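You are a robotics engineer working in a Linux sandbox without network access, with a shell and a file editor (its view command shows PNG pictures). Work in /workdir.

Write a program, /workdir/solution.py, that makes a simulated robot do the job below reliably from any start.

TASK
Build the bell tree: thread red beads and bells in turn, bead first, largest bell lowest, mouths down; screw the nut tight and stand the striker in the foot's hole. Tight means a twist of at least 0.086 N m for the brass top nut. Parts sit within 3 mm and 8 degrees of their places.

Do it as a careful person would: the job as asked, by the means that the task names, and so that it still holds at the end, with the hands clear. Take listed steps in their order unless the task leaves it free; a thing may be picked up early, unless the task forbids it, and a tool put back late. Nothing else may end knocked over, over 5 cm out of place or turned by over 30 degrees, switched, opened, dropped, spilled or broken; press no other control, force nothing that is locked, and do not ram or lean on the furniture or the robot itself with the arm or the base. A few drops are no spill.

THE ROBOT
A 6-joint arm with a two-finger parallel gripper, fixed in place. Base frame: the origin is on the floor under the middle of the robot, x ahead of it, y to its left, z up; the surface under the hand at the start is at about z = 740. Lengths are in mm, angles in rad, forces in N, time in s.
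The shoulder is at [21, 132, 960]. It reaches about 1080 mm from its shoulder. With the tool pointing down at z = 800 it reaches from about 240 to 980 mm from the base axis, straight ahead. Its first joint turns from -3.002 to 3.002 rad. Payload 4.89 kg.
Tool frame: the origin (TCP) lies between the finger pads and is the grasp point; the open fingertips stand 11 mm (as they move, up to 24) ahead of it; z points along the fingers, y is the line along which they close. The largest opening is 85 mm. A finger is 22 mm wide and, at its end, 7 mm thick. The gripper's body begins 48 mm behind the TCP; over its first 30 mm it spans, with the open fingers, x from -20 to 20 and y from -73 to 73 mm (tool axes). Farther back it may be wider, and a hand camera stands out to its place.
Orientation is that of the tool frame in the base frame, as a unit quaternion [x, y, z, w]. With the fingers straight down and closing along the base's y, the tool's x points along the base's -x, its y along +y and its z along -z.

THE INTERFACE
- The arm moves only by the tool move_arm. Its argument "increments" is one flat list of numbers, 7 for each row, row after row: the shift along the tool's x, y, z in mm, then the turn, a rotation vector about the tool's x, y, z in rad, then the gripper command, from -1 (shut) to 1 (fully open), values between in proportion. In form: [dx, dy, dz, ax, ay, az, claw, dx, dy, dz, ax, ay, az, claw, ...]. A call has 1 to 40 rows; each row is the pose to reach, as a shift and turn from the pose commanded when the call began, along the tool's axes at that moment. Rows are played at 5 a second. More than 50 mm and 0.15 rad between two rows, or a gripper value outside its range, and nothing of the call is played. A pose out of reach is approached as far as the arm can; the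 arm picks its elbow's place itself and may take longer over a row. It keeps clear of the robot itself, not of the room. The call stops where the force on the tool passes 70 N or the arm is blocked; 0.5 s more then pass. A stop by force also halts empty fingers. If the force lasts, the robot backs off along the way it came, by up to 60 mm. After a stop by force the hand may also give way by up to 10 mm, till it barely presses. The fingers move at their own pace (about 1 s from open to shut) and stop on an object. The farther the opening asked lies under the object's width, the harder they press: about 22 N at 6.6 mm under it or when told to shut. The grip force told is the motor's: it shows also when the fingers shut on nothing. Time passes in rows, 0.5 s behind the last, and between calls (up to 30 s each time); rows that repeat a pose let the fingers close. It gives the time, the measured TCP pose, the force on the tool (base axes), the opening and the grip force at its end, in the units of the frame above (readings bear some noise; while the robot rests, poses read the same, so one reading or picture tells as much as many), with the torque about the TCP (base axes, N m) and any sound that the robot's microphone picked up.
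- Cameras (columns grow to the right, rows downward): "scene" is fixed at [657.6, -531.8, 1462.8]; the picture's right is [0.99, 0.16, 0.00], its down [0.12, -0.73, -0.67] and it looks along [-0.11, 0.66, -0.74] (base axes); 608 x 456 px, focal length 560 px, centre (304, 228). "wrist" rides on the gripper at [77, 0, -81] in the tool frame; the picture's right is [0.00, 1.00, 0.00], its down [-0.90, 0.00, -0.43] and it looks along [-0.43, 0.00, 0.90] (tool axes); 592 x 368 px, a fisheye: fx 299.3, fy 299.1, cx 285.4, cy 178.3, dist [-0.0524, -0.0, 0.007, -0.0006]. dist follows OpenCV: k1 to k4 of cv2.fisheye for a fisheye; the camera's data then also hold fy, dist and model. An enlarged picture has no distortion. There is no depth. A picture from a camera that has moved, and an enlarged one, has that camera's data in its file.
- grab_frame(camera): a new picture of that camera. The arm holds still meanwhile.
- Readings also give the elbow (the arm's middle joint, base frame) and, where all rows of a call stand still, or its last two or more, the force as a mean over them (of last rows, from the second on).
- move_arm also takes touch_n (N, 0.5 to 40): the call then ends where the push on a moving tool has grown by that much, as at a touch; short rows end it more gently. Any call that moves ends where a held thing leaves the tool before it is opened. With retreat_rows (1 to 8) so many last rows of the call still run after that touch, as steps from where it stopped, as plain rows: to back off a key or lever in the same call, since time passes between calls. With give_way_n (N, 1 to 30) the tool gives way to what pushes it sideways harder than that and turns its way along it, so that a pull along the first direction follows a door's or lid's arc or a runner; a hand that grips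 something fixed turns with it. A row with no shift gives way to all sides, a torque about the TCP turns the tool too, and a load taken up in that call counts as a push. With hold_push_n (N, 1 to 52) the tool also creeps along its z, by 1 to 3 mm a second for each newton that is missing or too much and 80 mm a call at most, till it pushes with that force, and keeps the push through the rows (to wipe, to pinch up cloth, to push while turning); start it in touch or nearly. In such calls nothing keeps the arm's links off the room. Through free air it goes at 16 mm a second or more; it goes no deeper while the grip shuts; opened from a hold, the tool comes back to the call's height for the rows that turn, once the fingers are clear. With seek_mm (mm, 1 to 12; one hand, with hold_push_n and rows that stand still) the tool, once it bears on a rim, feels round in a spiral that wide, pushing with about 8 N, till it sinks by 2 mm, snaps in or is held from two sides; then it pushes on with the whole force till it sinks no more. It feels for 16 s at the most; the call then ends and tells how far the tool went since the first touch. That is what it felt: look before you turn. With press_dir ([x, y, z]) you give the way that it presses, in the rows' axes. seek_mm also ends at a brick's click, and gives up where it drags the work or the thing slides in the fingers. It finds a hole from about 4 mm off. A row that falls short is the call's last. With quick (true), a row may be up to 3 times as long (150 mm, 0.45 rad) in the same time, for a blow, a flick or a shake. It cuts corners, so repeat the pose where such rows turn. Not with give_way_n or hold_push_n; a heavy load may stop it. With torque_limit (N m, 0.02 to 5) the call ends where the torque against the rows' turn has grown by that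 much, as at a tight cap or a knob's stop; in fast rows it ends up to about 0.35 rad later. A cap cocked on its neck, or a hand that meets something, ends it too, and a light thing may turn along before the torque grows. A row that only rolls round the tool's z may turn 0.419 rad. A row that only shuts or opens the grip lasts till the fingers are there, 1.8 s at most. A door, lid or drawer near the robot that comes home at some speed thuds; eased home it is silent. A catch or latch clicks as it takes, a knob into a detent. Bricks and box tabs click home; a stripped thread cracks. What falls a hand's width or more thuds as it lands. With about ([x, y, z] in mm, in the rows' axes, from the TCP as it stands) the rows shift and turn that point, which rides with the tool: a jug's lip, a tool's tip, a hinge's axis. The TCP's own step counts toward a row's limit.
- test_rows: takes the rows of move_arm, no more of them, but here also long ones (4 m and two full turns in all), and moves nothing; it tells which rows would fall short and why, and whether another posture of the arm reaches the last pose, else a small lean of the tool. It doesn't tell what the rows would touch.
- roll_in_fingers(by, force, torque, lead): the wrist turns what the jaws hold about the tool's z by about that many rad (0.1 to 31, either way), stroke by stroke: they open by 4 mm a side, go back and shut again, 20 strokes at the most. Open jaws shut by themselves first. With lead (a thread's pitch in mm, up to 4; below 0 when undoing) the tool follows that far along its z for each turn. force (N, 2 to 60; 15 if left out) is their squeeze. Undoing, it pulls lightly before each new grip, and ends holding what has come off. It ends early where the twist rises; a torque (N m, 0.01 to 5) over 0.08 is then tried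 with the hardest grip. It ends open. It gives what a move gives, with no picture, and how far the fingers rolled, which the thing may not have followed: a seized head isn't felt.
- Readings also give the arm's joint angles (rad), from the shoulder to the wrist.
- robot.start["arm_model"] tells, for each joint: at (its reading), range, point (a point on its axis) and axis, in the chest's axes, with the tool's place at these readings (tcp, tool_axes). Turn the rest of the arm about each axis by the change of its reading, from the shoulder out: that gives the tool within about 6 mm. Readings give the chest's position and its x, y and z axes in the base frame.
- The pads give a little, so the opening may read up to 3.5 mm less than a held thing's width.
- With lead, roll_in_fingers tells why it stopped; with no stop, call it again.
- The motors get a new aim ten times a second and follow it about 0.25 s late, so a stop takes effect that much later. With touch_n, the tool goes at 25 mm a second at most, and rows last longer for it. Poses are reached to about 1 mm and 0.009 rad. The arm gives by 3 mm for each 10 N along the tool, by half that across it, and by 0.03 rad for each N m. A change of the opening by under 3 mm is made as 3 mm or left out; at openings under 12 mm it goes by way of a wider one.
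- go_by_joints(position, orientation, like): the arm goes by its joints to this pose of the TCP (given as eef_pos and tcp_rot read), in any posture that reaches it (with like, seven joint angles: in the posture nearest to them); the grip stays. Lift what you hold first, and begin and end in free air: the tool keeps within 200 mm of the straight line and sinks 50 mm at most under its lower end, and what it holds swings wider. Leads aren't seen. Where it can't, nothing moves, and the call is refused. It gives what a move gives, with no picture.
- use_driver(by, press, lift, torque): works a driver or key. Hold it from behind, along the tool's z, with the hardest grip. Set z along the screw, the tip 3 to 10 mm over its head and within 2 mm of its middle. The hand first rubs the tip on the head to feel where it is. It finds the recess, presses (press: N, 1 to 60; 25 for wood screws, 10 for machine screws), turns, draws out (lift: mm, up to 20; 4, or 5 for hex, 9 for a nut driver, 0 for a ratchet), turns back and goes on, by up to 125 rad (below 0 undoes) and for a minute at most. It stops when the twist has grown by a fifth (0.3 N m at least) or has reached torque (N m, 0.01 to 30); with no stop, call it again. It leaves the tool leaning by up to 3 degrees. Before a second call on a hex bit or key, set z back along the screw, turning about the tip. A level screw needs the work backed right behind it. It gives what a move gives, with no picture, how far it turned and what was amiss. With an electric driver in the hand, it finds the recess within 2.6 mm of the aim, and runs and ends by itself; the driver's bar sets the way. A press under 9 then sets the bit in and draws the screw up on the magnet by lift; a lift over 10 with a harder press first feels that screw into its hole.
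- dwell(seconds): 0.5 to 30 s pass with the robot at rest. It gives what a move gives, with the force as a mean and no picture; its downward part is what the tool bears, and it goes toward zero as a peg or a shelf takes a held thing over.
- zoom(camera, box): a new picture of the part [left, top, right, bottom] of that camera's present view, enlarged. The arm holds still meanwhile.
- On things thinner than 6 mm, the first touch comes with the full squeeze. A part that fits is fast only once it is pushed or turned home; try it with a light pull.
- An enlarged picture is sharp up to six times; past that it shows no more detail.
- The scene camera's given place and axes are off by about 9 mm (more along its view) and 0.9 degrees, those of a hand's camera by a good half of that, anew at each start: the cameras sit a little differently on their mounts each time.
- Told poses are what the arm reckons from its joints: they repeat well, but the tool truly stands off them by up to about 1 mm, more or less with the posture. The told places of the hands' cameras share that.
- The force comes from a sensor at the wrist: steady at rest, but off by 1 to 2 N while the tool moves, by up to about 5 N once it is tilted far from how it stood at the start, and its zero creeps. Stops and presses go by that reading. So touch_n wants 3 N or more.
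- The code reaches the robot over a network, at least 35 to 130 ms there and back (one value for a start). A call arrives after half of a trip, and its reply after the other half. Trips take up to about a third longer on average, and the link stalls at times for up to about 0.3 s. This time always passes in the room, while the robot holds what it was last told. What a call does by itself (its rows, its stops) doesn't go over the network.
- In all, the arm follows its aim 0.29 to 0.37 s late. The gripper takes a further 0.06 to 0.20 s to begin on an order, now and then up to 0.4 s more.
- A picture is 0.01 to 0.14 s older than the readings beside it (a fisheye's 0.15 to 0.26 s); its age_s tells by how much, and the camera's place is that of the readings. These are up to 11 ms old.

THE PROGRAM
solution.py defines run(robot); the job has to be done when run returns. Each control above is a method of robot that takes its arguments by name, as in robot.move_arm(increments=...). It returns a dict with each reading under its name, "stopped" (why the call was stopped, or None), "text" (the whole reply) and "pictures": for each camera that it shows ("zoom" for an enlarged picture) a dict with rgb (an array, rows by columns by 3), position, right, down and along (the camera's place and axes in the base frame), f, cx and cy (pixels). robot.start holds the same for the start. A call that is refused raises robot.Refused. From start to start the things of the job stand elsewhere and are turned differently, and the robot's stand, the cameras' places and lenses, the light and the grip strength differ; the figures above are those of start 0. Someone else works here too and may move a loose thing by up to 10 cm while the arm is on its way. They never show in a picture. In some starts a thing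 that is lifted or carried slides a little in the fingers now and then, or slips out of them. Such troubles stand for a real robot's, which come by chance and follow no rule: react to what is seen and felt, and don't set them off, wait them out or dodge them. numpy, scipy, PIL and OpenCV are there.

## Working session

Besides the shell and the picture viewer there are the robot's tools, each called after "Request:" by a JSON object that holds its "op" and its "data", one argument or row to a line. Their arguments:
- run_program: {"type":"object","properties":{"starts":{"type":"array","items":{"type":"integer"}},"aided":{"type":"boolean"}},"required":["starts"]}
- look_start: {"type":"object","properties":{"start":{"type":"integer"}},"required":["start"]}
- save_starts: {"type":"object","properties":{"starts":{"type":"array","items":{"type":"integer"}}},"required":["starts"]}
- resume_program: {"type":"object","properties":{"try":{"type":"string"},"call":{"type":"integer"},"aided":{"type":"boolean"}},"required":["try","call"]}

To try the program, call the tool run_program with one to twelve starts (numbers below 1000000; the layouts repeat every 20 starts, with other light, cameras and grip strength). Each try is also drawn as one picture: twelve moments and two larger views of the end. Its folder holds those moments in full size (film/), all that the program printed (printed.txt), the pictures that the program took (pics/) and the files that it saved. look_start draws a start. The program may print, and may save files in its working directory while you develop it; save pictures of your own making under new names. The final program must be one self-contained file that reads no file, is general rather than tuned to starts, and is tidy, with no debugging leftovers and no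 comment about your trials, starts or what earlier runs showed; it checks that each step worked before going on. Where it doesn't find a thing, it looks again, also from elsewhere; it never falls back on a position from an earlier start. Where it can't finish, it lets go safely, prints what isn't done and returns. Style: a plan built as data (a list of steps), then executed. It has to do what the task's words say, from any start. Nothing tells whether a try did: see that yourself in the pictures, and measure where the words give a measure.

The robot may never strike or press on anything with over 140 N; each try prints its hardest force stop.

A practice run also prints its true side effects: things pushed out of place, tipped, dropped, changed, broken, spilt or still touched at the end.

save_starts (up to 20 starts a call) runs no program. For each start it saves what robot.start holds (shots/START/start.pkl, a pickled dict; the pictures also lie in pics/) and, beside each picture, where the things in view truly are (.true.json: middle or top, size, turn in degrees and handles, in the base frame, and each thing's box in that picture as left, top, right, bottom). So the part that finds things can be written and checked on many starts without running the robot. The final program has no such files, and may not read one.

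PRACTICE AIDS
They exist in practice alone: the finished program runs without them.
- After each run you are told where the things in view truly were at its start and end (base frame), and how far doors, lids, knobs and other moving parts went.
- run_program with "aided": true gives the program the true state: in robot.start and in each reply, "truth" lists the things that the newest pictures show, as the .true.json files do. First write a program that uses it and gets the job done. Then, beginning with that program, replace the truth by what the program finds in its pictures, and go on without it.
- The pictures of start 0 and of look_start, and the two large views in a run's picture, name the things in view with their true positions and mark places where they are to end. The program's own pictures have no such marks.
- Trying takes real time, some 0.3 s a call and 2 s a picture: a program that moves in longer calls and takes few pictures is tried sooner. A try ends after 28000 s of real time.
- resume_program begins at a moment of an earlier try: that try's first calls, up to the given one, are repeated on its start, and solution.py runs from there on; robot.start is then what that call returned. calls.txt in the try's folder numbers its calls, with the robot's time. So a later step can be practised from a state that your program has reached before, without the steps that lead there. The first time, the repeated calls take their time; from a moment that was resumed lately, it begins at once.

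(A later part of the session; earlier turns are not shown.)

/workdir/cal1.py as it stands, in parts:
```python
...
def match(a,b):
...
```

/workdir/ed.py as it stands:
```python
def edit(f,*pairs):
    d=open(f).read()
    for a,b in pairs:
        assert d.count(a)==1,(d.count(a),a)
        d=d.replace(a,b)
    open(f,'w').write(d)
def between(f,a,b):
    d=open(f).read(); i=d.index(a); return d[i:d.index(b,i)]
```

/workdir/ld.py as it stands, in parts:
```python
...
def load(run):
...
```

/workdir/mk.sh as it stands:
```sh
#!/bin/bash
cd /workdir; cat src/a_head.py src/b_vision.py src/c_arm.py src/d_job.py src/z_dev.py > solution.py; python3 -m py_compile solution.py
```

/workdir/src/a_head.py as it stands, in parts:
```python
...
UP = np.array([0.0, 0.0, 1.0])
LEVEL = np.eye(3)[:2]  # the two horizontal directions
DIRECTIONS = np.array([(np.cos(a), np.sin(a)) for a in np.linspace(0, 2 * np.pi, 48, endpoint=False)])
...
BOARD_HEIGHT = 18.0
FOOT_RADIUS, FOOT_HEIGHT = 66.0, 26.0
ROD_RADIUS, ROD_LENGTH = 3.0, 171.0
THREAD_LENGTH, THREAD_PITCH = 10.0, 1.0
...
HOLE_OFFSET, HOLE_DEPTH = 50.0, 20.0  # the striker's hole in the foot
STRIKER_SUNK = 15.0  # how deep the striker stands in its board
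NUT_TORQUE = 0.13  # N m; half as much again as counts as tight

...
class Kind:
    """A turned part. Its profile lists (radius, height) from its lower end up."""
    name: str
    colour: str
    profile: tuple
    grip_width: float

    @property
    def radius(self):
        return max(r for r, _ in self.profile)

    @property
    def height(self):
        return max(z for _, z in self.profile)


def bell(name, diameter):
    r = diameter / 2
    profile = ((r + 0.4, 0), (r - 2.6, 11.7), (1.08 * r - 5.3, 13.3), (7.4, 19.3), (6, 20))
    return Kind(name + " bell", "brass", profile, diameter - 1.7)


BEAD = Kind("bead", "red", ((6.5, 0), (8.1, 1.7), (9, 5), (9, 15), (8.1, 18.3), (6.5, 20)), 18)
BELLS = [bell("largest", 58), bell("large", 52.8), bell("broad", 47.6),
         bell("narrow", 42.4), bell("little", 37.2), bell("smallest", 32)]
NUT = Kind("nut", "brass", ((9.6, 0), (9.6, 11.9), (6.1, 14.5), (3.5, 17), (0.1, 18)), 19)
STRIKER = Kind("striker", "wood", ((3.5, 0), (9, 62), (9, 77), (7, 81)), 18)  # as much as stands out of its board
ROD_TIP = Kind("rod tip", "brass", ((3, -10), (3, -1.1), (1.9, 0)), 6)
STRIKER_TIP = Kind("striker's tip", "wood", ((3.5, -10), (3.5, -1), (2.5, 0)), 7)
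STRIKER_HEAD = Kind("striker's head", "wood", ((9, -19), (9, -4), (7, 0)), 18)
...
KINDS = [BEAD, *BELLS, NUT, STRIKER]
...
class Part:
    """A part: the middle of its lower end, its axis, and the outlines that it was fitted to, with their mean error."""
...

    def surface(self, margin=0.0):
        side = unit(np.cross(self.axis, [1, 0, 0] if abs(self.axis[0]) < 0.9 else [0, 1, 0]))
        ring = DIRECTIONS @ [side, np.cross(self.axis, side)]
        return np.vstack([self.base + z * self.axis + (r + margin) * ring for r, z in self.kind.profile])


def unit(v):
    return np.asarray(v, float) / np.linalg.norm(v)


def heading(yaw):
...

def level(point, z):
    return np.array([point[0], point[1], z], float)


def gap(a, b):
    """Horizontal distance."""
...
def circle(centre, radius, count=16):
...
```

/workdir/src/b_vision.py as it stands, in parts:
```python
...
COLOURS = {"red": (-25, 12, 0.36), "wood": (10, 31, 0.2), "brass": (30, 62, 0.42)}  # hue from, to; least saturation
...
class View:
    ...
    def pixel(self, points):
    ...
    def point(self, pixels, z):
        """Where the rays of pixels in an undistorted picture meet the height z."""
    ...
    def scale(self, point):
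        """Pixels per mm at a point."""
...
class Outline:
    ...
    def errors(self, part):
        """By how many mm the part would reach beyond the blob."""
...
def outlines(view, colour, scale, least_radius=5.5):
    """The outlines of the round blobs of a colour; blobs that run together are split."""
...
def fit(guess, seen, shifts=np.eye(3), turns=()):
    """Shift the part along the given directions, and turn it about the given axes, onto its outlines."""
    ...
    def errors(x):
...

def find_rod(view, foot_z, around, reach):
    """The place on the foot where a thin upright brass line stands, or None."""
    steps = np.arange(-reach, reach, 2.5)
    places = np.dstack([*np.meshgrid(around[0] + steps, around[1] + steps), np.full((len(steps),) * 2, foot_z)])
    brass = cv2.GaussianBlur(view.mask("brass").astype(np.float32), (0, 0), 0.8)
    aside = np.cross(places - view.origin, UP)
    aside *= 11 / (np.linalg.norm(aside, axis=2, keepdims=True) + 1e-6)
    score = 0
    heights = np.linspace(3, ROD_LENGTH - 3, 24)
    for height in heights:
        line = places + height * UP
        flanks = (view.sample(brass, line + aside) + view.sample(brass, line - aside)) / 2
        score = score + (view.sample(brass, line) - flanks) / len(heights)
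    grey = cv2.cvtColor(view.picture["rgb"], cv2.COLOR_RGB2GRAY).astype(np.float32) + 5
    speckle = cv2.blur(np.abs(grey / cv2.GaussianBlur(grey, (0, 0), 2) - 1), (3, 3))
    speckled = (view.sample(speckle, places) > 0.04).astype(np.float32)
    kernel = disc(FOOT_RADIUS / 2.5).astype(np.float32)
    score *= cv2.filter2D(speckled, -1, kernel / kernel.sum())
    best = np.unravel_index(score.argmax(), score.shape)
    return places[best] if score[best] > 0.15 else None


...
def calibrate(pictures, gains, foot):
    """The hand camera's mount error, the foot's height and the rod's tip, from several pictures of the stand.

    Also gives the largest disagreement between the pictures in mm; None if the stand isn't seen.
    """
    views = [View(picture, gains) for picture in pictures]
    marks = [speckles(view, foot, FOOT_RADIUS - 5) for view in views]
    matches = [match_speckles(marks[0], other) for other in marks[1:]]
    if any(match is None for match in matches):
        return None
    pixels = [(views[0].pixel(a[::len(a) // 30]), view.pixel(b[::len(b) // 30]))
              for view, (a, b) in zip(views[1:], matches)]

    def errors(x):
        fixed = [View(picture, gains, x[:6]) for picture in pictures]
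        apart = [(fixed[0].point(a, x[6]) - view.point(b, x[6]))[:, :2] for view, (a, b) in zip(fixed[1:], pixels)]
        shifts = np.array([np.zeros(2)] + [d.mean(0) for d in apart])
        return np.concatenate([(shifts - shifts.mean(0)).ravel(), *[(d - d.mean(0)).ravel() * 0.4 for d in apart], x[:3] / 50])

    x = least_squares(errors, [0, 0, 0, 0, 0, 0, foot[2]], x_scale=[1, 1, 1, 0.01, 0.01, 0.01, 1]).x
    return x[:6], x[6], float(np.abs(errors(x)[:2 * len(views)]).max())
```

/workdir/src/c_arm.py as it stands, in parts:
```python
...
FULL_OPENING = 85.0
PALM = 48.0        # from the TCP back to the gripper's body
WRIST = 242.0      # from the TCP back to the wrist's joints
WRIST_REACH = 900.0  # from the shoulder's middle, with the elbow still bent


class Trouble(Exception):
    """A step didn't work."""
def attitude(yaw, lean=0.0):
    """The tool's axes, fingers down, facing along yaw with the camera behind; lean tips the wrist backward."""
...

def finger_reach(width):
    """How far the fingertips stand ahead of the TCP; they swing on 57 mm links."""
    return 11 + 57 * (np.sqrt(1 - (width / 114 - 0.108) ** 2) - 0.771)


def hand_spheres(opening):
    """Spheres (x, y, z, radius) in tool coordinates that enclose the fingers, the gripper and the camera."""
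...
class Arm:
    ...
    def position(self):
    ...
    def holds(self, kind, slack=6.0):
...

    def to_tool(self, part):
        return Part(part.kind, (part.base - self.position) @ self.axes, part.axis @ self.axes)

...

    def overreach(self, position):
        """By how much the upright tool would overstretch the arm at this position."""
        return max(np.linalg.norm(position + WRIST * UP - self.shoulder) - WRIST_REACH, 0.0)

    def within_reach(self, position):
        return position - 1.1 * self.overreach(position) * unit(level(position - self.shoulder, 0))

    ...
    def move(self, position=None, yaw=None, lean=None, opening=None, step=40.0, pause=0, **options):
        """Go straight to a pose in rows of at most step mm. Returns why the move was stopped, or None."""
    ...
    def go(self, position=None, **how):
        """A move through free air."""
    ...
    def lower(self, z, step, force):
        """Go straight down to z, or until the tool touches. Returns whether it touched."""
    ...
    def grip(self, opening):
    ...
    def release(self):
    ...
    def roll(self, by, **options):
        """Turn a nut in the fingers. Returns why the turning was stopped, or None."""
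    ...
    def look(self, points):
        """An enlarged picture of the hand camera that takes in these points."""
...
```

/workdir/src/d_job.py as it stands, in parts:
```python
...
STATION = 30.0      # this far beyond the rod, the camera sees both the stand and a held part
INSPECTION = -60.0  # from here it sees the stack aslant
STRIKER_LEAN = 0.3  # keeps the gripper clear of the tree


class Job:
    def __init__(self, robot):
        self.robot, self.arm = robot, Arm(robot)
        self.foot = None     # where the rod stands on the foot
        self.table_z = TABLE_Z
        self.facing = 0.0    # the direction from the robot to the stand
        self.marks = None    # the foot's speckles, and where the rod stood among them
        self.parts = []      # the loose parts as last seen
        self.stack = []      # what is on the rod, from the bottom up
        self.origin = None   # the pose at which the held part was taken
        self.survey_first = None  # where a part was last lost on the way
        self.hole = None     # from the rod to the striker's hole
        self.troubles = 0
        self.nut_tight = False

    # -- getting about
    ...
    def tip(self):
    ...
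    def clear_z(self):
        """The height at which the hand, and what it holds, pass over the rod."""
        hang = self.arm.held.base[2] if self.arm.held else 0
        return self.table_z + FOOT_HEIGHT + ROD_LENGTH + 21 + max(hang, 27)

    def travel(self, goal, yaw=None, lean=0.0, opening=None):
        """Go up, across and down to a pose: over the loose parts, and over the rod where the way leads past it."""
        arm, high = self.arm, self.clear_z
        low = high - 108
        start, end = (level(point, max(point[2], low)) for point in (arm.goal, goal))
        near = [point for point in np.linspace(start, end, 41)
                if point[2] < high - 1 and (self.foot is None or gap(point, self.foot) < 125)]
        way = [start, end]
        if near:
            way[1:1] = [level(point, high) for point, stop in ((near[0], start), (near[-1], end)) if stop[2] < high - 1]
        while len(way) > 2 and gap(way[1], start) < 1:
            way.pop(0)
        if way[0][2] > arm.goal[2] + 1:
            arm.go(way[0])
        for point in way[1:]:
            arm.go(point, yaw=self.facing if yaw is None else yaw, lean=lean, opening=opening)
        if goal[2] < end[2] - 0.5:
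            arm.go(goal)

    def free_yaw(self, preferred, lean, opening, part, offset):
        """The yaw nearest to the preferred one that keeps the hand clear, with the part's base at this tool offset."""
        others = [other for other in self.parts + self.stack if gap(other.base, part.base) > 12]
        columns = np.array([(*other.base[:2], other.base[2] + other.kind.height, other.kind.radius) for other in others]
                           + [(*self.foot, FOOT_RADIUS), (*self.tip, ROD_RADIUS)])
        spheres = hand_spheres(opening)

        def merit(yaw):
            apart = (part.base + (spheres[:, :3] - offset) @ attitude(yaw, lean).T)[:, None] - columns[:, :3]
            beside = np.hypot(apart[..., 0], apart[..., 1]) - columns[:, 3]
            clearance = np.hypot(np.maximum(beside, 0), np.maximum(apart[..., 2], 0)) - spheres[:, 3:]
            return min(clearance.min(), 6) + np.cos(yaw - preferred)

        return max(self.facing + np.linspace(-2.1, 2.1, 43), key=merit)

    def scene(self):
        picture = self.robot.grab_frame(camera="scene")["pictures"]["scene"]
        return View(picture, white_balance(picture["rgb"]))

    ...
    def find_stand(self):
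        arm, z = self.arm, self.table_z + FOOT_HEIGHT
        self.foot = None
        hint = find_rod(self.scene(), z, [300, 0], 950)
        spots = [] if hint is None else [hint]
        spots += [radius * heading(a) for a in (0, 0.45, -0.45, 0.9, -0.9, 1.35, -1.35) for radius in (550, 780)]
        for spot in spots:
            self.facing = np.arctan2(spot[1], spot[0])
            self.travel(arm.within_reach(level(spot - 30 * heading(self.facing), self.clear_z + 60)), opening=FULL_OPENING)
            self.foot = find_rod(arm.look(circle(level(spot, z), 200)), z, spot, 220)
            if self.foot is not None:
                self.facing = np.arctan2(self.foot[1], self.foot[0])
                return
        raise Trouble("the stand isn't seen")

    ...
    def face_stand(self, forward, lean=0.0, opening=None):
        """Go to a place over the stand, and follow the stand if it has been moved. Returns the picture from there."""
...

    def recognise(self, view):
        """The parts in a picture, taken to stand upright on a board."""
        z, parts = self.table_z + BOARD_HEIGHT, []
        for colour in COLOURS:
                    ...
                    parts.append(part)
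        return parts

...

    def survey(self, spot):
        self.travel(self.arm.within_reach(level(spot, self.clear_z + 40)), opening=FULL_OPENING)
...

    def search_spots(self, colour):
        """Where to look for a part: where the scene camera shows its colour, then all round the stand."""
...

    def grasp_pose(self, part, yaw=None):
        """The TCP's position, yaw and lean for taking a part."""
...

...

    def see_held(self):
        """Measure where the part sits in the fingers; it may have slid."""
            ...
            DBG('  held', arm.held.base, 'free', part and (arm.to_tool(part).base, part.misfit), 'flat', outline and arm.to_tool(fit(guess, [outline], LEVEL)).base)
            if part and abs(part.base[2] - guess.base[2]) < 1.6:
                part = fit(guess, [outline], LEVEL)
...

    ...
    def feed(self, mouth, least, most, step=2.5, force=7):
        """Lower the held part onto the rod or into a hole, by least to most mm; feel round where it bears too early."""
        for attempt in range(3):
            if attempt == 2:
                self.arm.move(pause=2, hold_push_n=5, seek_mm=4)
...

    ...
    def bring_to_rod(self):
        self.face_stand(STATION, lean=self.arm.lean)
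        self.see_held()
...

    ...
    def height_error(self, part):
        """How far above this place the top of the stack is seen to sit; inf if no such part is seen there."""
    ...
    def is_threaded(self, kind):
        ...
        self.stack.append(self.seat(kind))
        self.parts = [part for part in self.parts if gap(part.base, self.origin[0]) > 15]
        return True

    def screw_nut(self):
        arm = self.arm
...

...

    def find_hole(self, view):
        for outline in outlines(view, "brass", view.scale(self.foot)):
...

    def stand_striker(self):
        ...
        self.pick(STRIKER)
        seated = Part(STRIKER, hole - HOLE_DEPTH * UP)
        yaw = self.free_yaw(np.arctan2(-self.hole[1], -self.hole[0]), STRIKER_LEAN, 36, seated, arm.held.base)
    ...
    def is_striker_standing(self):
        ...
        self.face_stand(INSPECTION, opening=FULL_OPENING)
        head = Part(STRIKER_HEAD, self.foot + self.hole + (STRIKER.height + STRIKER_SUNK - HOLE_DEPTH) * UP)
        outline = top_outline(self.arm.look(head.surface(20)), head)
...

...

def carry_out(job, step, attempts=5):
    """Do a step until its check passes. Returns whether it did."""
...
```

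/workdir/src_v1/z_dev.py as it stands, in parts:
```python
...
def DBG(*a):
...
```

```bash
cd /workdir && python3 - <<'E'
from ld import *
for r in (8,9,10,11,12,14,15,16,17,18,25):
    c=pickle.load(open(f'runs/012_start{r}/calls.pkl','rb'))
    rolls=[i for i,x in enumerate(c) if x[0]=='roll_in_fingers']
    f=lambda rr,nm:[(t['yaw']) for t in rr.get('truth',[]) if nm in t['name']]
    before=[f(rr,'nut') for n,k,rr in c[:rolls[0]] if f(rr,'nut')][-1]
    after=[rr for n,k,rr in c[rolls[-1]+1:] if f(rr,'nut')][0]
    print(r,'before',before,'after',f(after,'nut'),'stand',f(after,'stand'),f(after,'smallest'),[ (c[i][2]['fingers rolled'],c[i][2]['strokes']) for i in rolls], round(sum(c[i][2]['fingers rolled'] for i in rolls),1),[t['centre'][2] for t in after['truth'] if 'chime' in t['name']])
print([t for t in after['truth'] if 'nut' in t['name']])
print(c[rolls[-1]][2]['text'])
E
cat > solution.py <<'E'
import numpy as np
def run(robot):
    def see():
        r = robot.zoom(camera='wrist', box=[120,0,460,340])
        return [(t['centre'][2],t['yaw']) for t in r['truth'] if 'nut' in t['name'] or 'stand' in t['name'] or 'smallest' in t['name']]
    print(see())
    for F,T in ((15,0.13),(60,0.13),(60,0.16),(60,0.2),(60,0.25),(60,0.3),(60,0.4),(60,0.6)):
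        r = robot.roll_in_fingers(by=3, force=F, torque=T, lead=1)
        print(F,T,r['t'],r['fingers rolled'],r['strokes'],r['stopped'],[l for l in r['text'].split('\n') if 'heard' in l],r['eef_pos'][2],see())
E
```

```text
8 before [-90.0] after [-117.0] stand [-92.0] [-85.0] [(6.301, 4), (18.675, 7), (13.055, 7)] 38.0 [783.0, 810.0, 837.0, 864.0, 891.0, 917.0]
9 before [-85.0] after [-114.0] stand [-83.0] [-95.0] [(6.301, 4), (18.5, 7), (12.915, 7)] 37.7 [783.0, 810.0, 837.0, 864.0, 891.0, 917.0]
10 before [-96.0] after [-135.0] stand [-89.0] [-91.0] [(6.301, 4), (18.5, 7), (12.985, 7)] 37.8 [783.0, 810.0, 837.0, 864.0, 891.0, 917.0]
11 before [-89.0] after [-118.0] stand [-79.0] [-91.0] [(6.301, 4), (18.675, 7), (12.811, 7)] 37.8 [783.0, 810.0, 837.0, 864.0, 891.0, 917.0]
12 before [-92.0] after [-126.0] stand [-85.0] [-85.0] [(6.301, 4), (18.5, 7), (12.985, 7)] 37.8 [783.0, 810.0, 837.0, 864.0, 891.0, 917.0]
14 before [-93.0] after [-129.0] stand [-87.0] [-94.0] [(6.301, 4), (18.5, 7), (12.968, 7)] 37.8 [783.0, 810.0, 837.0, 864.0, 891.0, 917.0]
15 before [-90.0] after [-120.0] stand [-83.0] [-94.0] [(6.301, 4), (18.5, 7), (12.968, 7)] 37.8 [783.0, 810.0, 837.0, 864.0, 891.0, 917.0]
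16 before [-87.0] after [-120.0] stand [-95.0] [-97.0] [(6.301, 4), (18.5, 7), (12.985, 7)] 37.8 [783.0, 810.0, 837.0, 864.0, 891.0, 917.0]
17 before [-95.0] after [-131.0] stand [-91.0] [-95.0] [(6.301, 4), (18.5, 7), (12.933, 7)] 37.7 [783.0, 810.0, 837.0, 864.0, 891.0, 917.0]
18 before [-91.0] after [64.0] stand [-84.0] [-96.0] [(6.301, 4), (18.5, 7), (15.708, 6), (0.454, 2)] 41.0 [783.0, 810.0, 837.0, 864.0, 891.0, 917.0]
25 before [-46.0] after [-81.0] stand [-36.0] [-46.0] [(6.301, 4), (18.5, 7), (12.933, 7)] 37.7 [783.0, 810.0, 837.0, 864.0, 891.0, 917.0]
[{'name': 'brass top nut', 'centre': [420.0, 654.0, 936.0], 'size': [19.0, 19.0, 18.0], 'yaw': -81.0, 'tilt': 0, 'foot_top_z': [927.0, 945.0]}]
t: 665.5
eef_pos: [419.5, 653.6, 951.8]
tcp_rot: [-0.221, 0.975, 0.004, 0.005]
contact_force: [-0.4, 0.6, -0.7]
mean force: [-0.19, 0.6, -0.62]
moment: [-0.09, -0.06, 0.02]
width: 28.4
finger_force: 0.0
joint angles: [0.887, 0.641, 0.0, 1.21, 1.862, 1.571, 0.442]
elbow: [215.1, 201.1, 1301.1]
chest position: [-0.0, 0.1, 959.8]
chest axes: [[1.0, 0.0, 0.0], [0.0, 1.0, 0.0], [0.0, 0.0, 1.0]]
fingers rolled: 12.933
strokes: 7
stopped: the twist at the wrist rose to the torque asked for
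```

Request:
{"op": "resume_program", "data": {
  "try": "012_start16",
  "call": 524,
  "aided": true
}}

```text
start 16: the program ran to its end; ended at 888 s after 17 calls; force stops 0; side effects: none; picture: runs/015_start16/film.png
truly, at the start (base frame, mm): bell tree stand middle [688.0, 14.0, 838.0], turned -94.0 degrees; red spacer bead middle [687.0, -122.0, 768.0], turned -87.0 degrees; largest chime bell middle [697.0, 248.0, 768.0], turned -93.0 degrees; red spacer bead middle [690.0, -187.0, 768.0], turned -87.0 degrees; large chime bell middle [780.0, 153.0, 768.0], turned -93.0 degrees; red spacer bead middle [694.0, -252.0, 768.0], turned -87.0 degrees; broad chime bell middle [604.0, 163.0, 768.0], turned -93.0 degrees; red spacer bead middle [622.0, -126.0, 768.0], turned -87.0 degrees; narrow chime bell middle [785.0, 243.0, 768.0], turned -93.0 degrees; red spacer bead middle [625.0, -191.0, 768.0], turned -87.0 degrees; little chime bell middle [610.0, 253.0, 768.0], turned -93.0 degrees; red spacer bead middle [629.0, -256.0, 768.0], turned -87.0 degrees; smallest chime bell middle [692.0, 158.0, 768.0], turned -93.0 degrees; wooden striker middle [760.0, -229.0, 791.0], turned -87.0 degrees; brass top nut middle [756.0, -139.0, 767.0], turned -87.0 degrees; yellow baby t-shirt middle [486.0, -657.0, 772.0], its own corners (two of the hem, then the upper outer ends) [[451.0, -601.0, 742.0], [465.0, -641.0, 742.0], [437.0, -736.0, 744.0], [579.0, -620.0, 741.0]], the middle of its top edge [532.0, -736.0, 749.0], 25% lying open
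truly, at the end (base frame, mm): bell tree stand middle [689.0, 14.0, 838.0], turned -95.0 degrees; largest chime bell middle [688.0, 14.0, 783.0], turned -120.0 degrees; large chime bell middle [689.0, 14.0, 809.0], turned -126.0 degrees; broad chime bell middle [688.0, 15.0, 836.0], turned -125.0 degrees; narrow chime bell middle [689.0, 14.0, 863.0], turned -127.0 degrees; little chime bell middle [688.0, 14.0, 890.0], turned -132.0 degrees; smallest chime bell middle [689.0, 14.0, 917.0], turned -137.0 degrees; wooden striker middle [760.0, -228.0, 791.0], turned -87.0 degrees; brass top nut middle [689.0, 14.0, 936.0], turned 104.0 degrees; bell board middle [695.0, 203.0, 749.0], turned -93.0 degrees; bead board middle [690.0, -187.0, 752.0], turned -87.0 degrees
[(838.0, -95.0), (917.0, -97.0), (936.0, -120.0)]
15 0.13 771.8 0.017 2 the twist at the wrist rose to the torque asked for [] 947.5 [(838.0, -95.0), (917.0, -97.0), (936.0, -117.0)]
60 0.13 784.5 0.017 2 the twist at the wrist rose to the torque asked for [] 947.4 [(838.0, -95.0), (917.0, -98.0), (936.0, -121.0)]
60 0.16 797.6 0.017 2 the twist at the wrist rose to the torque asked for [] 947.4 [(838.0, -95.0), (917.0, -99.0), (936.0, -130.0)]
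60 0.2 811.3 0.017 2 the twist at the wrist rose to the torque asked for [] 947.4 [(838.0, -95.0), (917.0, -100.0), (936.0, -143.0)]
60 0.25 825.4 0.017 2 the twist at the wrist rose to the torque asked for [] 947.4 [(838.0, -95.0), (917.0, -104.0), (936.0, -163.0)]
60 0.3 841.9 0.698 2 the twist at the wrist rose to the torque asked for [] 946.9 [(838.0, -95.0), (917.0, -114.0), (936.0, 169.0)]
60 0.4 861.7 3.002 2 None [] 946.1 [(838.0, -95.0), (917.0, -127.0), (936.0, 153.0)]
60 0.6 888.2 3.002 3 None [] 945.7 [(838.0, -95.0), (917.0, -137.0), (936.0, 104.0)]
```

Request:
{"op": "resume_program", "data": {
  "try": "012_start18",
  "call": 440,
  "aided": true
}}

```text
start 18: the program ran to its end; ended at 839 s after 17 calls; force stops 0; side effects: none; picture: runs/016_start18/film.png
truly, at the start (base frame, mm): bell tree stand middle [694.0, 20.0, 838.0], turned -83.0 degrees; red spacer bead middle [698.0, -125.0, 768.0], turned -90.0 degrees; largest chime bell middle [708.0, 250.0, 768.0], turned -90.0 degrees; red spacer bead middle [698.0, -190.0, 768.0], turned -90.0 degrees; large chime bell middle [796.0, 160.0, 768.0], turned -90.0 degrees; red spacer bead middle [698.0, -255.0, 768.0], turned -90.0 degrees; broad chime bell middle [620.0, 160.0, 768.0], turned -90.0 degrees; red spacer bead middle [633.0, -125.0, 768.0], turned -90.0 degrees; narrow chime bell middle [796.0, 250.0, 768.0], turned -90.0 degrees; red spacer bead middle [633.0, -190.0, 768.0], turned -90.0 degrees; little chime bell middle [620.0, 250.0, 768.0], turned -90.0 degrees; red spacer bead middle [633.0, -255.0, 768.0], turned -90.0 degrees; smallest chime bell middle [708.0, 160.0, 768.0], turned -90.0 degrees; wooden striker middle [766.0, -235.0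, 791.0], turned -90.0 degrees; brass top nut middle [766.0, -145.0, 767.0], turned -90.0 degrees; bell board middle [708.0, 205.0, 749.0], turned -90.0 degrees
truly, at the end (base frame, mm): bell tree stand middle [694.0, 20.0, 838.0], turned -84.0 degrees; largest chime bell middle [694.0, 20.0, 783.0], turned -112.0 degrees; large chime bell middle [694.0, 20.0, 810.0], turned -121.0 degrees; broad chime bell middle [695.0, 20.0, 836.0], turned -121.0 degrees; narrow chime bell middle [694.0, 20.0, 863.0], turned -123.0 degrees; little chime bell middle [695.0, 20.0, 890.0], turned -129.0 degrees; smallest chime bell middle [694.0, 20.0, 917.0], turned -134.0 degrees; wooden striker middle [766.0, -235.0, 791.0], turned -90.0 degrees; brass top nut middle [694.0, 20.0, 936.0], turned -37.0 degrees; bell board middle [708.0, 205.0, 749.0], turned -90.0 degrees; bead board middle [698.0, -190.0, 752.0], turned -90.0 degrees
[(838.0, -84.0), (917.0, -96.0), (936.0, 64.0)]
15 0.13 722.3 0.0 2 the twist at the wrist rose to the torque asked for [] 951.2 [(838.0, -84.0), (917.0, -95.0), (936.0, 61.0)]
60 0.13 736.4 0.0 2 the twist at the wrist rose to the torque asked for [] 951.2 [(838.0, -84.0), (917.0, -96.0), (936.0, 59.0)]
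60 0.16 750.1 0.0 2 the twist at the wrist rose to the torque asked for [] 951.3 [(838.0, -84.0), (917.0, -96.0), (936.0, 52.0)]
60 0.2 764.2 0.0 2 the twist at the wrist rose to the torque asked for [] 951.4 [(838.0, -84.0), (917.0, -98.0), (936.0, 38.0)]
60 0.25 778.6 0.122 2 the twist at the wrist rose to the torque asked for [] 951.4 [(838.0, -84.0), (917.0, -102.0), (936.0, 16.0)]
60 0.3 797.8 3.002 3 None [] 951.4 [(838.0, -84.0), (917.0, -114.0), (936.0, -15.0)]
60 0.4 818.8 3.002 3 None [] 951.2 [(838.0, -84.0), (917.0, -125.0), (936.0, -28.0)]
60 0.6 838.5 3.002 2 None [] 950.8 [(838.0, -84.0), (917.0, -134.0), (936.0, -37.0)]
```

```bash
cd /workdir
python3 - <<'E'
from ld import *
import re,glob,collections
c=pickle.load(open('runs/012_start13/calls.pkl','rb'))
m=c[0][2]['arm_model']; print(m['range'], m['point'], m['axis'],m['at'], m['tcp'])
S=collections.defaultdict(list);L=collections.defaultdict(list)
for f in glob.glob('runs/012_*/dbg.txt'):
    k=0
    for l in open(f):
        if l.startswith('survey'):
            k=0
            for n,mf in re.findall(r"\('([a-z ]+)', \[.*?\], ([\d.]+)\)",l): S[n].append(float(mf))
        if l.startswith('  look'):
            k+=1
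            n=re.match(r'  look (.*?) \[',l).group(1); L[n,k].append(float(l.split()[-1]))
for n,v in S.items(): print('survey',n,len(v),np.percentile(v,[50,90,97,100]))
for n,v in sorted(L.items()):
    if n[1]>1: print('look',n,len(v),np.percentile(v,[50,90,100]))
E
grep -h -B6 "SLID" /dev/null; for x in "16 95" "8 243" "9 175" "11 313" "15 178" "15 351" "16 206" "15 91" "11 283"; do set -- $x; echo "-- $1"; grep -B14 "#$2 " runs/012_start$1/dbg.txt | grep "#" | tail -5 | awk '{print $1,$2,$3,$4,$5,$6}' | tr '\n' ' '; echo; done
```

```text
[[-2.96706, 2.96706], [-1.65806, 1.95477], [0.0, 0.0], [0.03491, 2.86234], [-1.15192, 4.76475], [-2.96706, 2.96706], [-3.05433, 3.05433]] [[60.0, 0.0, 0.0], [-11.3, 118.2, 0.0], [-11.3, 118.2, 0.0], [-2.9, -29.7, 419.3], [328.8, 170.2, 358.7], [263.2, 279.0, 358.7], [348.9, 330.7, 258.7]] [[0.0, 0.0, 1.0], [-0.5163, 0.8564, 0.0], [0.0, 0.0, 0.0], [-0.5163, 0.8564, 0.0], [0.5163, -0.8564, 0.0], [-0.8564, -0.5163, -0.0003], [0.0001, 0.0004, -1.0]] [0.54262, -0.16354, 0.0, 1.88967, 1.72648, 1.57045, 0.54297] [348.9, 330.7, 116.7]
survey bead 237 [0.18 0.34 0.42 0.69]
survey striker 40 [0.36 0.62 0.89 1.7 ]
survey nut 42 [0.21 0.28 0.49 0.83]
survey largest bell 30 [0.15 0.27 0.29 0.3 ]
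survey broad bell 30 [0.16 0.43 2.14 2.17]
survey large bell 34 [0.23 0.82 1.16 1.22]
survey little bell 31 [0.13 0.18 0.25 0.25]
survey narrow bell 33 [0.17 0.28 1.25 1.55]
survey smallest bell 45 [0.13 0.21 0.25 0.26]
look ('bead', 2) 70 [0.17 0.22 0.32]
look ('bead', 3) 70 [0.17 0.22 0.28]
look ('broad bell', 2) 12 [0.12 0.16 0.26]
look ('broad bell', 3) 11 [0.12 0.16 0.28]
look ('large bell', 2) 16 [0.16 0.44 0.68]
look ('large bell', 3) 14 [0.16 0.21 0.21]
look ('largest bell', 2) 16 [0.16 0.21 0.23]
look ('largest bell', 3) 16 [0.17 0.23 0.25]
look ('little bell', 2) 13 [0.1  0.17 0.19]
look ('little bell', 3) 12 [0.11 0.19 0.2 ]
look ('narrow bell', 2) 13 [0.11 0.16 0.18]
look ('narrow bell', 3) 12 [0.14 0.15 0.2 ]
look ('nut', 2) 11 [0.14 0.23 0.29]
look ('nut', 3) 11 [0.14 0.19 0.21]
look ('smallest bell', 2) 12 [0.11 0.2  0.2 ]
look ('smallest bell', 3) 11 [0.11 0.17 0.18]
look ('striker', 2) 11 [0.43 0.58 0.8 ]
look ('striker', 3) 11 [0.44 0.63 0.7 ]
-- 16
#91 move_ 108.5 [696.4, 249.5, 779.5] #92 move_ 109.5 [696.5, 249.5, 799.8] #93 move_ 110.5 [697.2, 249.6, 876.4] #94 move_ 112.0 [707.6, 138.4, 984.3] #95 move_ 113.4 [719.4, 15.8, 984.5] 
-- 8
#239 zoom     #240 move_ 297.7 [511.6, 159.1, 781.6] #241 move_ 299.7 [511.5, 159.2, 781.8] #242 move_ 300.8 [511.3, 159.2, 801.7] #243 move_ 302.0 [511.5, 158.5, 876.7] 
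-- 9
#171 dwell 217.7 [793.4, 3.5, 984.2] #172 zoom     #173 zoom     #174 move_ 219.5 [764.4, 4.1, 965.1] #175 move_ 226.3 [764.9, 4.6, 892.8] 
-- 11
#309 move_ 362.3 [664.3, 158.1, 782.1] #310 move_ 363.4 [664.2, 158.0, 802.4] #311 move_ 364.4 [664.2, 157.6, 876.7] #312 move_ 365.7 [646.1, 114.6, 984.0] #313 move_ 366.9 [603.0, 14.6, 984.5] 
-- 15
#174 move_ 201.9 [844.2, 160.3, 780.8] #175 move_ 203.0 [844.1, 160.6, 800.7] #176 move_ 204.0 [844.2, 160.4, 877.2] #177 move_ 205.3 [827.0, 112.1, 984.3] #178 move_ 206.5 [788.7, 11.7, 984.2] 
-- 15
#347 dwell 414.2 [788.2, 12.6, 984.3] #348 zoom     #349 zoom     #350 move_ 415.9 [758.9, 11.4, 967.4] #351 move_ 422.5 [759.7, 11.0, 907.4] 
-- 16
#202 move_ 239.8 [690.1, -186.3, 783.2] #203 move_ 241.7 [690.0, -186.2, 783.2] #204 move_ 242.7 [690.1, -186.1, 803.2] #205 move_ 243.7 [689.7, -185.9, 875.9] #206 move_ 245.4 [701.6, -104.2, 984.7] 
-- 15
#87 move_ 102.9 [756.2, 250.6, 779.5] #88 move_ 104.6 [756.1, 250.6, 779.6] #89 move_ 105.6 [756.2, 250.6, 799.3] #90 move_ 106.7 [756.0, 250.6, 876.7] #91 move_ 108.0 [766.4, 179.2, 941.8] 
-- 11
#279 move_ 331.0 [711.6, 258.3, 782.4] #280 move_ 333.3 [711.4, 258.6, 782.1] #281 move_ 334.3 [711.4, 258.8, 802.0] #282 move_ 335.4 [710.6, 258.6, 876.9] #283 move_ 337.0 [645.9, 112.7, 984.4] 
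```

```bash
cd /workdir && cp -r src src_v2 && cat > e1.py <<'E'
from ed import *
edit('src/a_head.py',
('''STRIKER_SUNK = 15.0  # how deep the striker stands in its board
''',''),
('''    profile: tuple
    grip_width: float
''','''    profile: tuple
    grip_width: float
    sunk: float = 0.0        # how deep it stands in its board
    tolerance: float = 0.42  # the mean error of a fit that leaves no doubt
'''),
('''STRIKER = Kind("striker", "wood", ((3.5, 0), (9, 62), (9, 77), (7, 81)), 18)  # as much as stands out of its board''',
 '''STRIKER = Kind("striker", "wood", ((3.5, 0), (9, 77), (9, 92), (7, 96)), 18, sunk=15, tolerance=1.0)'''),
(between('src/a_head.py','    def surface(','def unit('),
'''    @property
    def tumbled(self):
        return self.axis[2] < 0.99

    @property
    def bottom(self):
        return self.surface()[:, 2].min()

    def surface(self, margin=0.0):
        """Points on the rings that span what can be seen of the part."""
        side = unit(np.cross(self.axis, [1, 0, 0] if abs(self.axis[0]) < 0.9 else [0, 1, 0]))
        ring = DIRECTIONS @ [side, np.cross(self.axis, side)]
        hidden = 0 if self.tumbled else self.kind.sunk
        return np.vstack([self.base + max(z, hidden) * self.axis + (r + margin) * ring for r, z in self.kind.profile])


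def standing(kind, place, z):
    """A part that stands upright on a surface at the height z."""
    return Part(kind, level(place, z - kind.sunk))


'''),
('''def level(point, z):''','''def bearing(direction):
    return float(np.arctan2(direction[1], direction[0]))


def level(point, z):'''),
)
edit('src/b_vision.py',
('''def find_rod(''','''def fit_any_pose(kind, middle, seen):
    """The pose, however tumbled, in which a part fits these outlines best; the worst of them is left out."""
    fits = []
    for tilt, count in ((0, 1), (0.6, 5), (1.57, 6), (2.6, 4)):
        for axis in circle(np.cos(tilt) * UP, np.sin(tilt), count):
            across = np.linalg.svd([axis])[2][1:]
            fits.append((fit(Part(kind, middle - axis * kind.height / 2, axis), seen, turns=across), across))
    best, across = min(fits, key=lambda pair: pair[0].misfit)
    return fit(best, sorted(seen, key=lambda outline: np.abs(outline.errors(best)).mean())[:-1], turns=across)


def find_rod('''),
('''    """The hand camera's mount error, the foot's height and the rod's tip, from several pictures of the stand.''',
 '''    """The hand camera's mount error and the foot's height, from several pictures of the stand.'''),
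)
edit('src/c_arm.py',
('''WRIST = 242.0      # from the TCP back to the wrist's joints
WRIST_REACH = 900.0  # from the shoulder's middle, with the elbow still bent
''','''FINGER_WIDTH = 22.0
WRIST_LINKS = (242.0, 100.0, 127.0)  # from the TCP back to the forearm's end
WRIST_RADIUS = 55.0
ARM_REACH = 800.0  # of upper arm and forearm, with the elbow still bent
LEAN_RANGE = (-0.9, 0.65)  # beyond it, the wrist or the camera comes down on the table
'''),
('''def finger_reach(width):''','''def upright_lean(axis):
    """The lean at which an axis, given in tool coordinates, points straight up."""
    return float(np.arctan2(-axis[0], -axis[2]))


def finger_reach(width):'''),
(between('src/c_arm.py','    def overreach(','    def within_reach('),
'''    def wrist_joints(self, position, axes):
        """Where the wrist's three joints are at a pose of the tool."""
        last = position - WRIST_LINKS[0] * axes[:, 2]
        left = unit(np.cross(UP, last - self.shoulder))
        middle = last - WRIST_LINKS[1] * unit(np.cross(axes[:, 2], left))
        return np.array([last, middle, middle - WRIST_LINKS[2] * left])

    def spheres(self, position, axes, opening):
        """The centres and radii of spheres that enclose the hand and the wrist at a pose."""
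        hand = hand_spheres(opening)
        centres = np.vstack([position + hand[:, :3] @ axes.T, self.wrist_joints(position, axes)])
        return centres, np.r_[hand[:, 3], [WRIST_RADIUS] * 3]

    def overreach(self, position, axes=attitude(0)):
        """By how much a pose would overstretch the arm."""
        return max(np.linalg.norm(self.wrist_joints(position, axes)[1] - self.shoulder) - ARM_REACH, 0.0)

'''),
('''    def to_tool(self, part):''','''    @property
    def held_lean(self):
        return upright_lean(self.held.axis)

    def to_tool(self, part):'''),
)
f='src/d_job.py'
edit(f,
('''STRIKER_LEAN = 0.3  # keeps the gripper clear of the tree

''','''SUPPORTS = (BOARD_HEIGHT, 0.0, FOOT_HEIGHT)  # what a part may rest on, as heights over the table


def working_leans(kind):
    """The least, the best and the greatest lean of the tool at which a part is put in its place."""
    if kind is STRIKER:
        return 0.25, 0.3, 1.1  # the lean keeps the gripper clear of the tree
    return (-0.04, 0.0, 0.04) if kind is NUT else (-0.35, 0.0, 0.35)


def grasp_place(part, yaw, lean):
    """Where the TCP goes so that the fingertips just clear the part's lower end and what it rests on."""
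    axes = attitude(yaw, lean)
    askew = min(abs(upright_lean(part.axis @ axes)), -LEAN_RANGE[0])
    tips = part.base + part.axis * (78 if part.kind is STRIKER else 2.2 + FINGER_WIDTH / 2 * np.sin(askew))
    tips[2] = max(tips[2], part.bottom + 2.2 + FINGER_WIDTH / 2 * abs(np.sin(lean)))
    return tips - finger_reach(part.kind.grip_width) * axes[:, 2]

'''),
('''        self.origin = None   # the pose at which the held part was taken
''','''        self.taken = None    # the part that was taken last, as it lay
        self.origin = None   # the pose at which it was taken
        self.vacant = []     # level spots from which bells have been taken
'''),
('''        self.nut_tight = False
''','''        self.nut_rise = np.inf  # how far over its seat the nut was last seen
        self.nut_tight = False
'''),
('''        hang = self.arm.held.base[2] if self.arm.held else 0''','''        hang = np.linalg.norm(self.arm.held.base) if self.arm.held else 0'''),
('''        low = high - 108
''','''        low = high - 108
        berth = 125 + 200 * max(abs(lean) - 0.3, abs(arm.lean) - 0.3, 0)
'''),
('gap(point, self.foot) < 125)]','gap(point, self.foot) < berth)]'),
(between(f,'    def free_yaw(','    def scene('),
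'''    def best_pose(self, options, opening, part):
        """Of (position, yaw, lean, merit), the pose of most merit that is in reach and clear of all but this part."""
        others = [other for other in self.parts + self.stack if gap(other.middle, part.middle) > 12]
        columns = np.array([(*other.middle[:2], other.surface()[:, 2].max(), other.kind.radius) for other in others]
                           + [(*self.foot, FOOT_RADIUS), (*self.tip, ROD_RADIUS)])

        def room(position, yaw, lean):
            axes = attitude(yaw, lean)
            centres, radii = self.arm.spheres(position, axes, opening)
            apart = centres[:, None] - columns[:, :3]
            beside = np.hypot(apart[..., 0], apart[..., 1]) - columns[:, 3]
            distances = np.hypot(np.maximum(beside, 0), np.maximum(apart[..., 2], 0)).min(1) - radii
            over_boards = (centres[:, 2] - radii - self.table_z - BOARD_HEIGHT)[radii > 20]
            return min(*distances, *over_boards, 6) - self.arm.overreach(position + 115 * UP, axes)

        best = max(options, key=lambda option: room(*option[:3]) + option[3], default=None)
        DBG('  pose', best and (best[1] - self.facing, best[2], room(*best[:3])))
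        if best is None or room(*best[:3]) < -7:
            raise Trouble(f"there is no room for the hand at the {part.kind.name}")
        return best[:3]

    def yaws(self, preferred):
        """Yaws that the wrist can take, each with its merit."""
        return [(yaw, np.cos(yaw - preferred)) for yaw in self.facing + np.linspace(-2.1, 2.1, 43)]

'''),
("self.facing = np.arctan2(spot[1], spot[0])","self.facing = bearing(spot)"),
("self.facing = np.arctan2(self.foot[1], self.foot[0])","self.facing = bearing(self.foot)"),
(between(f,'    def recognise(','    def survey('),
'''    def note(self, part):
        self.forget(part)
        self.parts.append(part)

    def forget(self, part):
        self.parts = [other for other in self.parts if gap(other.middle, part.middle) > 15]

    def recognise(self, view):
        """The loose parts in a picture: lying as noted before, or else taken to stand upright on a board."""
        z, parts = self.table_z + BOARD_HEIGHT, []
        tree = np.linspace(self.foot, self.seat(BEAD).base, 30)
        for colour in COLOURS:
            for outline in outlines(view, colour, view.scale(view.point(view.size / 2, z))):
                if np.linalg.norm(view.pixel(tree) - outline.middle, axis=1).min() < 22 * view.scale(self.foot):
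                    continue
                guesses = [standing(kind, view.point(outline.middle, z + (kind.height - kind.sunk) / 2), z)
                           for kind in KINDS if kind.colour == colour]
                guess = min(guesses, key=lambda guess: np.abs(outline.errors(guess)).mean())
                noted = [part for part in self.parts if part.kind.colour == colour and gap(part.middle, guess.middle) < 25]
                part = min((fit(part, [outline], LEVEL) for part in [guess, *noted]), key=lambda part: part.misfit)
                if part.misfit < 0.3 * part.kind.height:
                    parts.append(part if part.misfit < 2 else Part(guess.kind, guess.base, UP, part.seen, part.misfit))
        return parts

    def take_in(self, spot, reach):
        """Look at what lies within reach of a spot, and note it."""
        spot = level(spot, self.table_z + BOARD_HEIGHT)
        view = self.arm.look([*circle(spot, reach + 25), *circle(spot + 60 * UP, 25)])
        seen = [part for part in self.recognise(view) if gap(part.middle, spot) < reach]
        self.parts = [part for part in self.parts if gap(part.middle, spot) >= reach]
        for part in seen:
            self.note(part)
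        DBG('survey', spot, [(p.kind.name, p.base.round().tolist(), round(p.misfit, 2)) for p in seen])
        return seen

'''),
(between(f,'    def grasp_pose(','    def see_held('),
'''    def examine(self, rough, kind):
        """Look at a doubtful part from four sides; if it is of this kind, note how it lies."""
        arm, middle, seen = self.arm, level(rough.middle, self.table_z + BOARD_HEIGHT + 5), []
        for forward, sideways in ((50, 0), (0, 130), (-70, 0), (0, -130)):
            spot = middle + forward * heading(self.facing) + sideways * heading(self.facing + np.pi / 2)
            self.travel(arm.within_reach(level(spot, self.clear_z)), opening=FULL_OPENING)
            view = arm.look(circle(middle, kind.radius + kind.height))
            found = [(gap(view.point(outline.middle, middle[2]), middle), outline)
                     for outline in outlines(view, kind.colour, view.scale(middle))]
            seen += [outline for off, outline in sorted(found, key=lambda pair: pair[0])[:1] if off < 30]
        part = fit_any_pose(kind, middle, seen) if len(seen) >= 3 else None
        DBG('examined', kind.name, len(seen), part and (part.middle, part.axis, part.bottom, part.misfit))
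        if part is None or part.misfit > 1.5 * kind.tolerance:
            return
        axis = part.axis
        if kind is BEAD and axis @ (UP + unit(level(part.middle - self.foot, 0)) / 5) < 0:
            axis = -axis  # its ends are alike; lying, it is best taken from the side away from the rod
        axis = axis if axis[2] < 0.99 else UP
        part = Part(kind, part.middle - axis * kind.height / 2, axis)
        sag = min((self.table_z + height - part.bottom for height in SUPPORTS), key=abs)
        part.base[2] += sag if abs(sag) < 4 else 0
        self.forget(rough)
        self.note(part)

    def grasp_attitude(self, part):
        """The yaw and lean for taking a part."""
        least, best, greatest = working_leans(part.kind)
        yaws = self.yaws(self.facing + (0, 0, 0.8, -0.8, 1.6, -1.6)[self.troubles % 6])
        if part.tumbled:
            centre = bearing(part.middle) - 0.25  # the middle of the last joint's range
            turns = (bearing(part.axis) - centre + np.array([0, np.pi])) % (2 * np.pi) - np.pi
            yaws = [(centre + turn, 0) for turn in turns if abs(turn) < 2.8]
        options = []
        for yaw, merit in yaws:
            for lean in 0.15 * (np.arange(-6, 5) if part.tumbled else np.arange(-2, 3)):
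                needed = upright_lean(part.axis @ attitude(yaw, lean))
                if part.kind is not STRIKER or least < needed < greatest:
                    beyond = abs(needed - np.clip(needed, *LEAN_RANGE))
                    options.append((grasp_place(part, yaw, lean), yaw, lean, merit - 8 * abs(needed - best) - 20 * beyond))
        return self.best_pose(options, part.kind.grip_width + 20, part)[1:]

    def approach(self, part, kind, tolerance):
        """Come down on a noted part, looking three times. Returns it if it is of this kind and rests there."""
        arm, seen = self.arm, []
        for height in (115, 50, 24):
            yaw, lean = self.grasp_attitude(part) if len(seen) < 2 else (arm.yaw, arm.lean)
            place, opening = grasp_place(part, yaw, lean) + height * UP, part.kind.grip_width + 20
            if seen and np.allclose((yaw, lean), (arm.yaw, arm.lean), atol=0.25):
                arm.go(place, yaw=yaw, lean=lean, opening=opening)
            else:
                self.travel(place, yaw, lean, opening + 6)
            if seen:
                view = arm.look(part.surface(14))
                found = [outline for outline in outlines(view, kind.colour, view.scale(part.middle))
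                         if np.abs(outline.errors(part)).mean() < (4 if len(seen) == 1 else 1.5)]
            else:
                found = [other.seen[0] for other in self.take_in(part.middle, 80)
                         if other.kind.colour == kind.colour and gap(other.middle, part.middle) < 15]
            if not found:
                DBG('not there', kind.name, height)
                self.survey(part.middle)
                return None
            seen.append(found[0])
            part = self.identify(part, seen)
            self.note(part)
            DBG('  look', part.kind.name, part.base, part.misfit)
            if len(seen) > 1 and (part.kind is not kind or part.misfit > tolerance):
                DBG('not it', part.kind.name, part.base, part.misfit)
                return None
        return part

    def identify(self, rough, seen):
        """The part that fits these outlines best; an upright one may be of another size and stand higher or lower."""
        if rough.kind is STRIKER or rough.tumbled or len(seen) == 1:
            return fit(rough, seen[-2:], LEVEL)
        heights = SUPPORTS if gap(rough.base, self.foot) < FOOT_RADIUS else SUPPORTS[:2]
        fits = [fit(standing(kind, rough.base, self.table_z + height), seen, LEVEL)
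                for kind in KINDS if kind.colour == rough.kind.colour for height in heights]
        return min(fits, key=lambda part: part.misfit)

    def locate(self, kind):
        """Find a part of this kind and end with the open fingers just over it."""
        spots, approached, examined = self.search_spots(kind.colour), [], []

        def visits(places, part):
            return sum(gap(part.middle, place) < 15 for place in places)

        def tolerance(part):
            return 2 * kind.tolerance if visits(examined, part) else kind.tolerance if self.troubles < 3 else 0

        while len(approached) < 12:
            alike = [part for part in self.parts if part.kind.colour == kind.colour]
            alike.sort(key=lambda part: (part.kind is not kind, part.tumbled, gap(part.base, self.foot)))
            likely = [part for part in alike if part.misfit < tolerance(part) and abs(part.kind.radius - kind.radius) < 3
                      and visits(approached, part) < (3 if part.kind is kind else 1)]
            doubtful = [part for part in alike if part.misfit >= tolerance(part) and abs(part.kind.radius - kind.radius) < 9
                        and not visits(examined, part)]
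            if likely and (likely[0].kind is kind or not doubtful):
                approached.append(likely[0].middle)
                found = self.approach(likely[0], kind, tolerance(likely[0]))
                if found:
                    return found
            elif doubtful:
                examined.append(doubtful[0].middle)
                self.examine(doubtful[0], kind)
            elif (spot := next(spots, None)) is not None:
                self.survey(spot)
            else:
                break
        raise Trouble(f"no {kind.name} is found")

    # -- handling

    def grasp(self, part):
        """Take the part that the fingers are over."""
        arm, kind = self.arm, part.kind
        place = grasp_place(part, arm.yaw, arm.lean)
        if arm.move(place, step=5, touch_n=5) and arm.position[2] > place[2] + 4:
            raise Trouble("the fingers met something")
        arm.grip(0)
        DBG('  width', arm.width)
        if not arm.holds(kind, slack=2.6):
            raise Trouble(f"the fingers didn't close on the {kind.name}")
        held = arm.to_tool(part)
        arm.held = Part(kind, held.base * [1, 0, 1], unit(held.axis * [1, 0, 1]))
        self.taken, self.origin = part, (place, arm.yaw, arm.lean)
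        if kind in BELLS and not part.tumbled and gap(part.base, self.foot) > 125:
            self.vacant.append(part.base)
        arm.go(arm.goal + 20 * UP, step=10)

    def set_upright(self):
        """Stand the held part on a vacant spot, or where it lay, to take it again with a better hold."""
        arm, taken = self.arm, self.taken
        self.forget(taken)
        spots = [spot for spot in self.vacant
                 if all(gap(spot, part.middle) > part.kind.radius + taken.kind.radius + 20 for part in self.parts)]
        spot = min(spots or [level(taken.middle, taken.bottom)], key=lambda spot: gap(spot, arm.shoulder))
        part, lean = standing(taken.kind, spot, spot[2]), np.clip(arm.held_lean, *LEAN_RANGE)
        options = [(spot - attitude(yaw, lean) @ arm.held.base, yaw, lean, merit) for yaw, merit in self.yaws(arm.yaw)]
        place, yaw, lean = self.best_pose(options, taken.kind.grip_width + 16, part)
        self.note(part)
        self.travel(place + 35 * UP, yaw, lean)
        arm.lower(place[2] - 2, step=2.5, force=4)
        arm.release()

    def pick(self, kind):
        """Take a part so that it can be put in its place."""
        least, _, greatest = working_leans(kind)
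        for _ in range(4):
            self.grasp(self.locate(kind))
            if least < self.arm.held_lean < greatest:
                return
            DBG('setting upright', self.arm.held_lean)
            self.set_upright()
        raise Trouble(f"the {kind.name} doesn't stay upright")

'''),
("abs(part.base[2] - guess.base[2]) < 1.6:","abs(part.base[2] - guess.base[2]) < 1 + 18 / guess.kind.radius:"),
("self.face_stand(STATION, lean=self.arm.lean)","self.face_stand(STATION, lean=self.arm.held_lean)"),
("        self.parts = [part for part in self.parts if gap(part.base, self.origin[0]) > 15]\n","        self.forget(self.taken)\n"),
(between(f,'    def screw_nut(','    def find_hole('),
'''    def reach_round_nut(self, rise):
        """Bring the open fingers round the nut on the rod."""
        place = self.tip + (rise - THREAD_LENGTH + 1 + finger_reach(NUT.grip_width)) * UP
        self.arm.move(place, lean=0, step=3, touch_n=5)

    def screw_nut(self):
        arm = self.arm
        if -3 < self.nut_rise < THREAD_LENGTH + 2:
            # The nut is on the rod but not home: a turn back lets it find the thread anew.
            self.face_stand(0, opening=NUT.grip_width + 12)
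            self.reach_round_nut(self.nut_rise)
            arm.roll(-6.3, force=40)
            if arm.holds(NUT):
                arm.lower(arm.goal[2] - 2 * THREAD_LENGTH, step=1.0, force=4)
        else:
            self.pick(NUT)
            self.bring_to_rod()
            self.feed(self.tip, 2.2, THREAD_LENGTH - 2, step=1.0, force=4)
            arm.held = None
        stops = 0
        for by in (6.3, 31, 31, 31, 31, 31, 31):
            stopped = arm.roll(1.5 if stops else by, force=15, torque=NUT_TORQUE)
            DBG('  roll', arm.position[2] - self.tip[2], arm.reading['text'].split('\\n')[-3:])
            stops = stops + 1 if stopped and "twist" in stopped else 0
            if stops == 2:
                break
            if not stopped:
                self.reach_round_nut(0)
        self.nut_tight = stops == 2

    def is_nut_tight(self):
        """Whether the nut is down on its seat, and has withstood the torque twice running."""
        seat = Part(NUT, self.tip - THREAD_LENGTH * UP)
        self.nut_rise = self.height_error(seat)
        if abs(self.nut_rise) > 2.5 or not self.nut_tight:
            return False
        self.stack.append(seat)
        self.forget(self.taken)
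        return True

'''),
(between(f,'        seated = Part(STRIKER','        for attempt in range(3):\n            self.see_held'),
'''        lean = arm.held_lean
        seated = Part(STRIKER, hole - HOLE_DEPTH * UP)
        options = [(seated.base - attitude(yaw, lean) @ arm.held.base, yaw, lean, merit)
                   for yaw, merit in self.yaws(bearing(-self.hole))]
        place, yaw, lean = self.best_pose(options, STRIKER.grip_width + 18, seated)
        beside = place + 80 * unit(self.hole) + (HOLE_DEPTH + 30) * UP
        self.travel(beside, yaw, lean)
'''),
("(STRIKER.height + STRIKER_SUNK - HOLE_DEPTH)","(STRIKER.height - HOLE_DEPTH)"),
("attempts=5","attempts=8"),
)
E
python3 e1.py && ./mk.sh && python3 -V && grep -n "STRIKER_SUNK\|WRIST\b\|STRIKER_LEAN\|free_yaw\|grasp_pose" src/*
```

```text
Python 3.13.15
```

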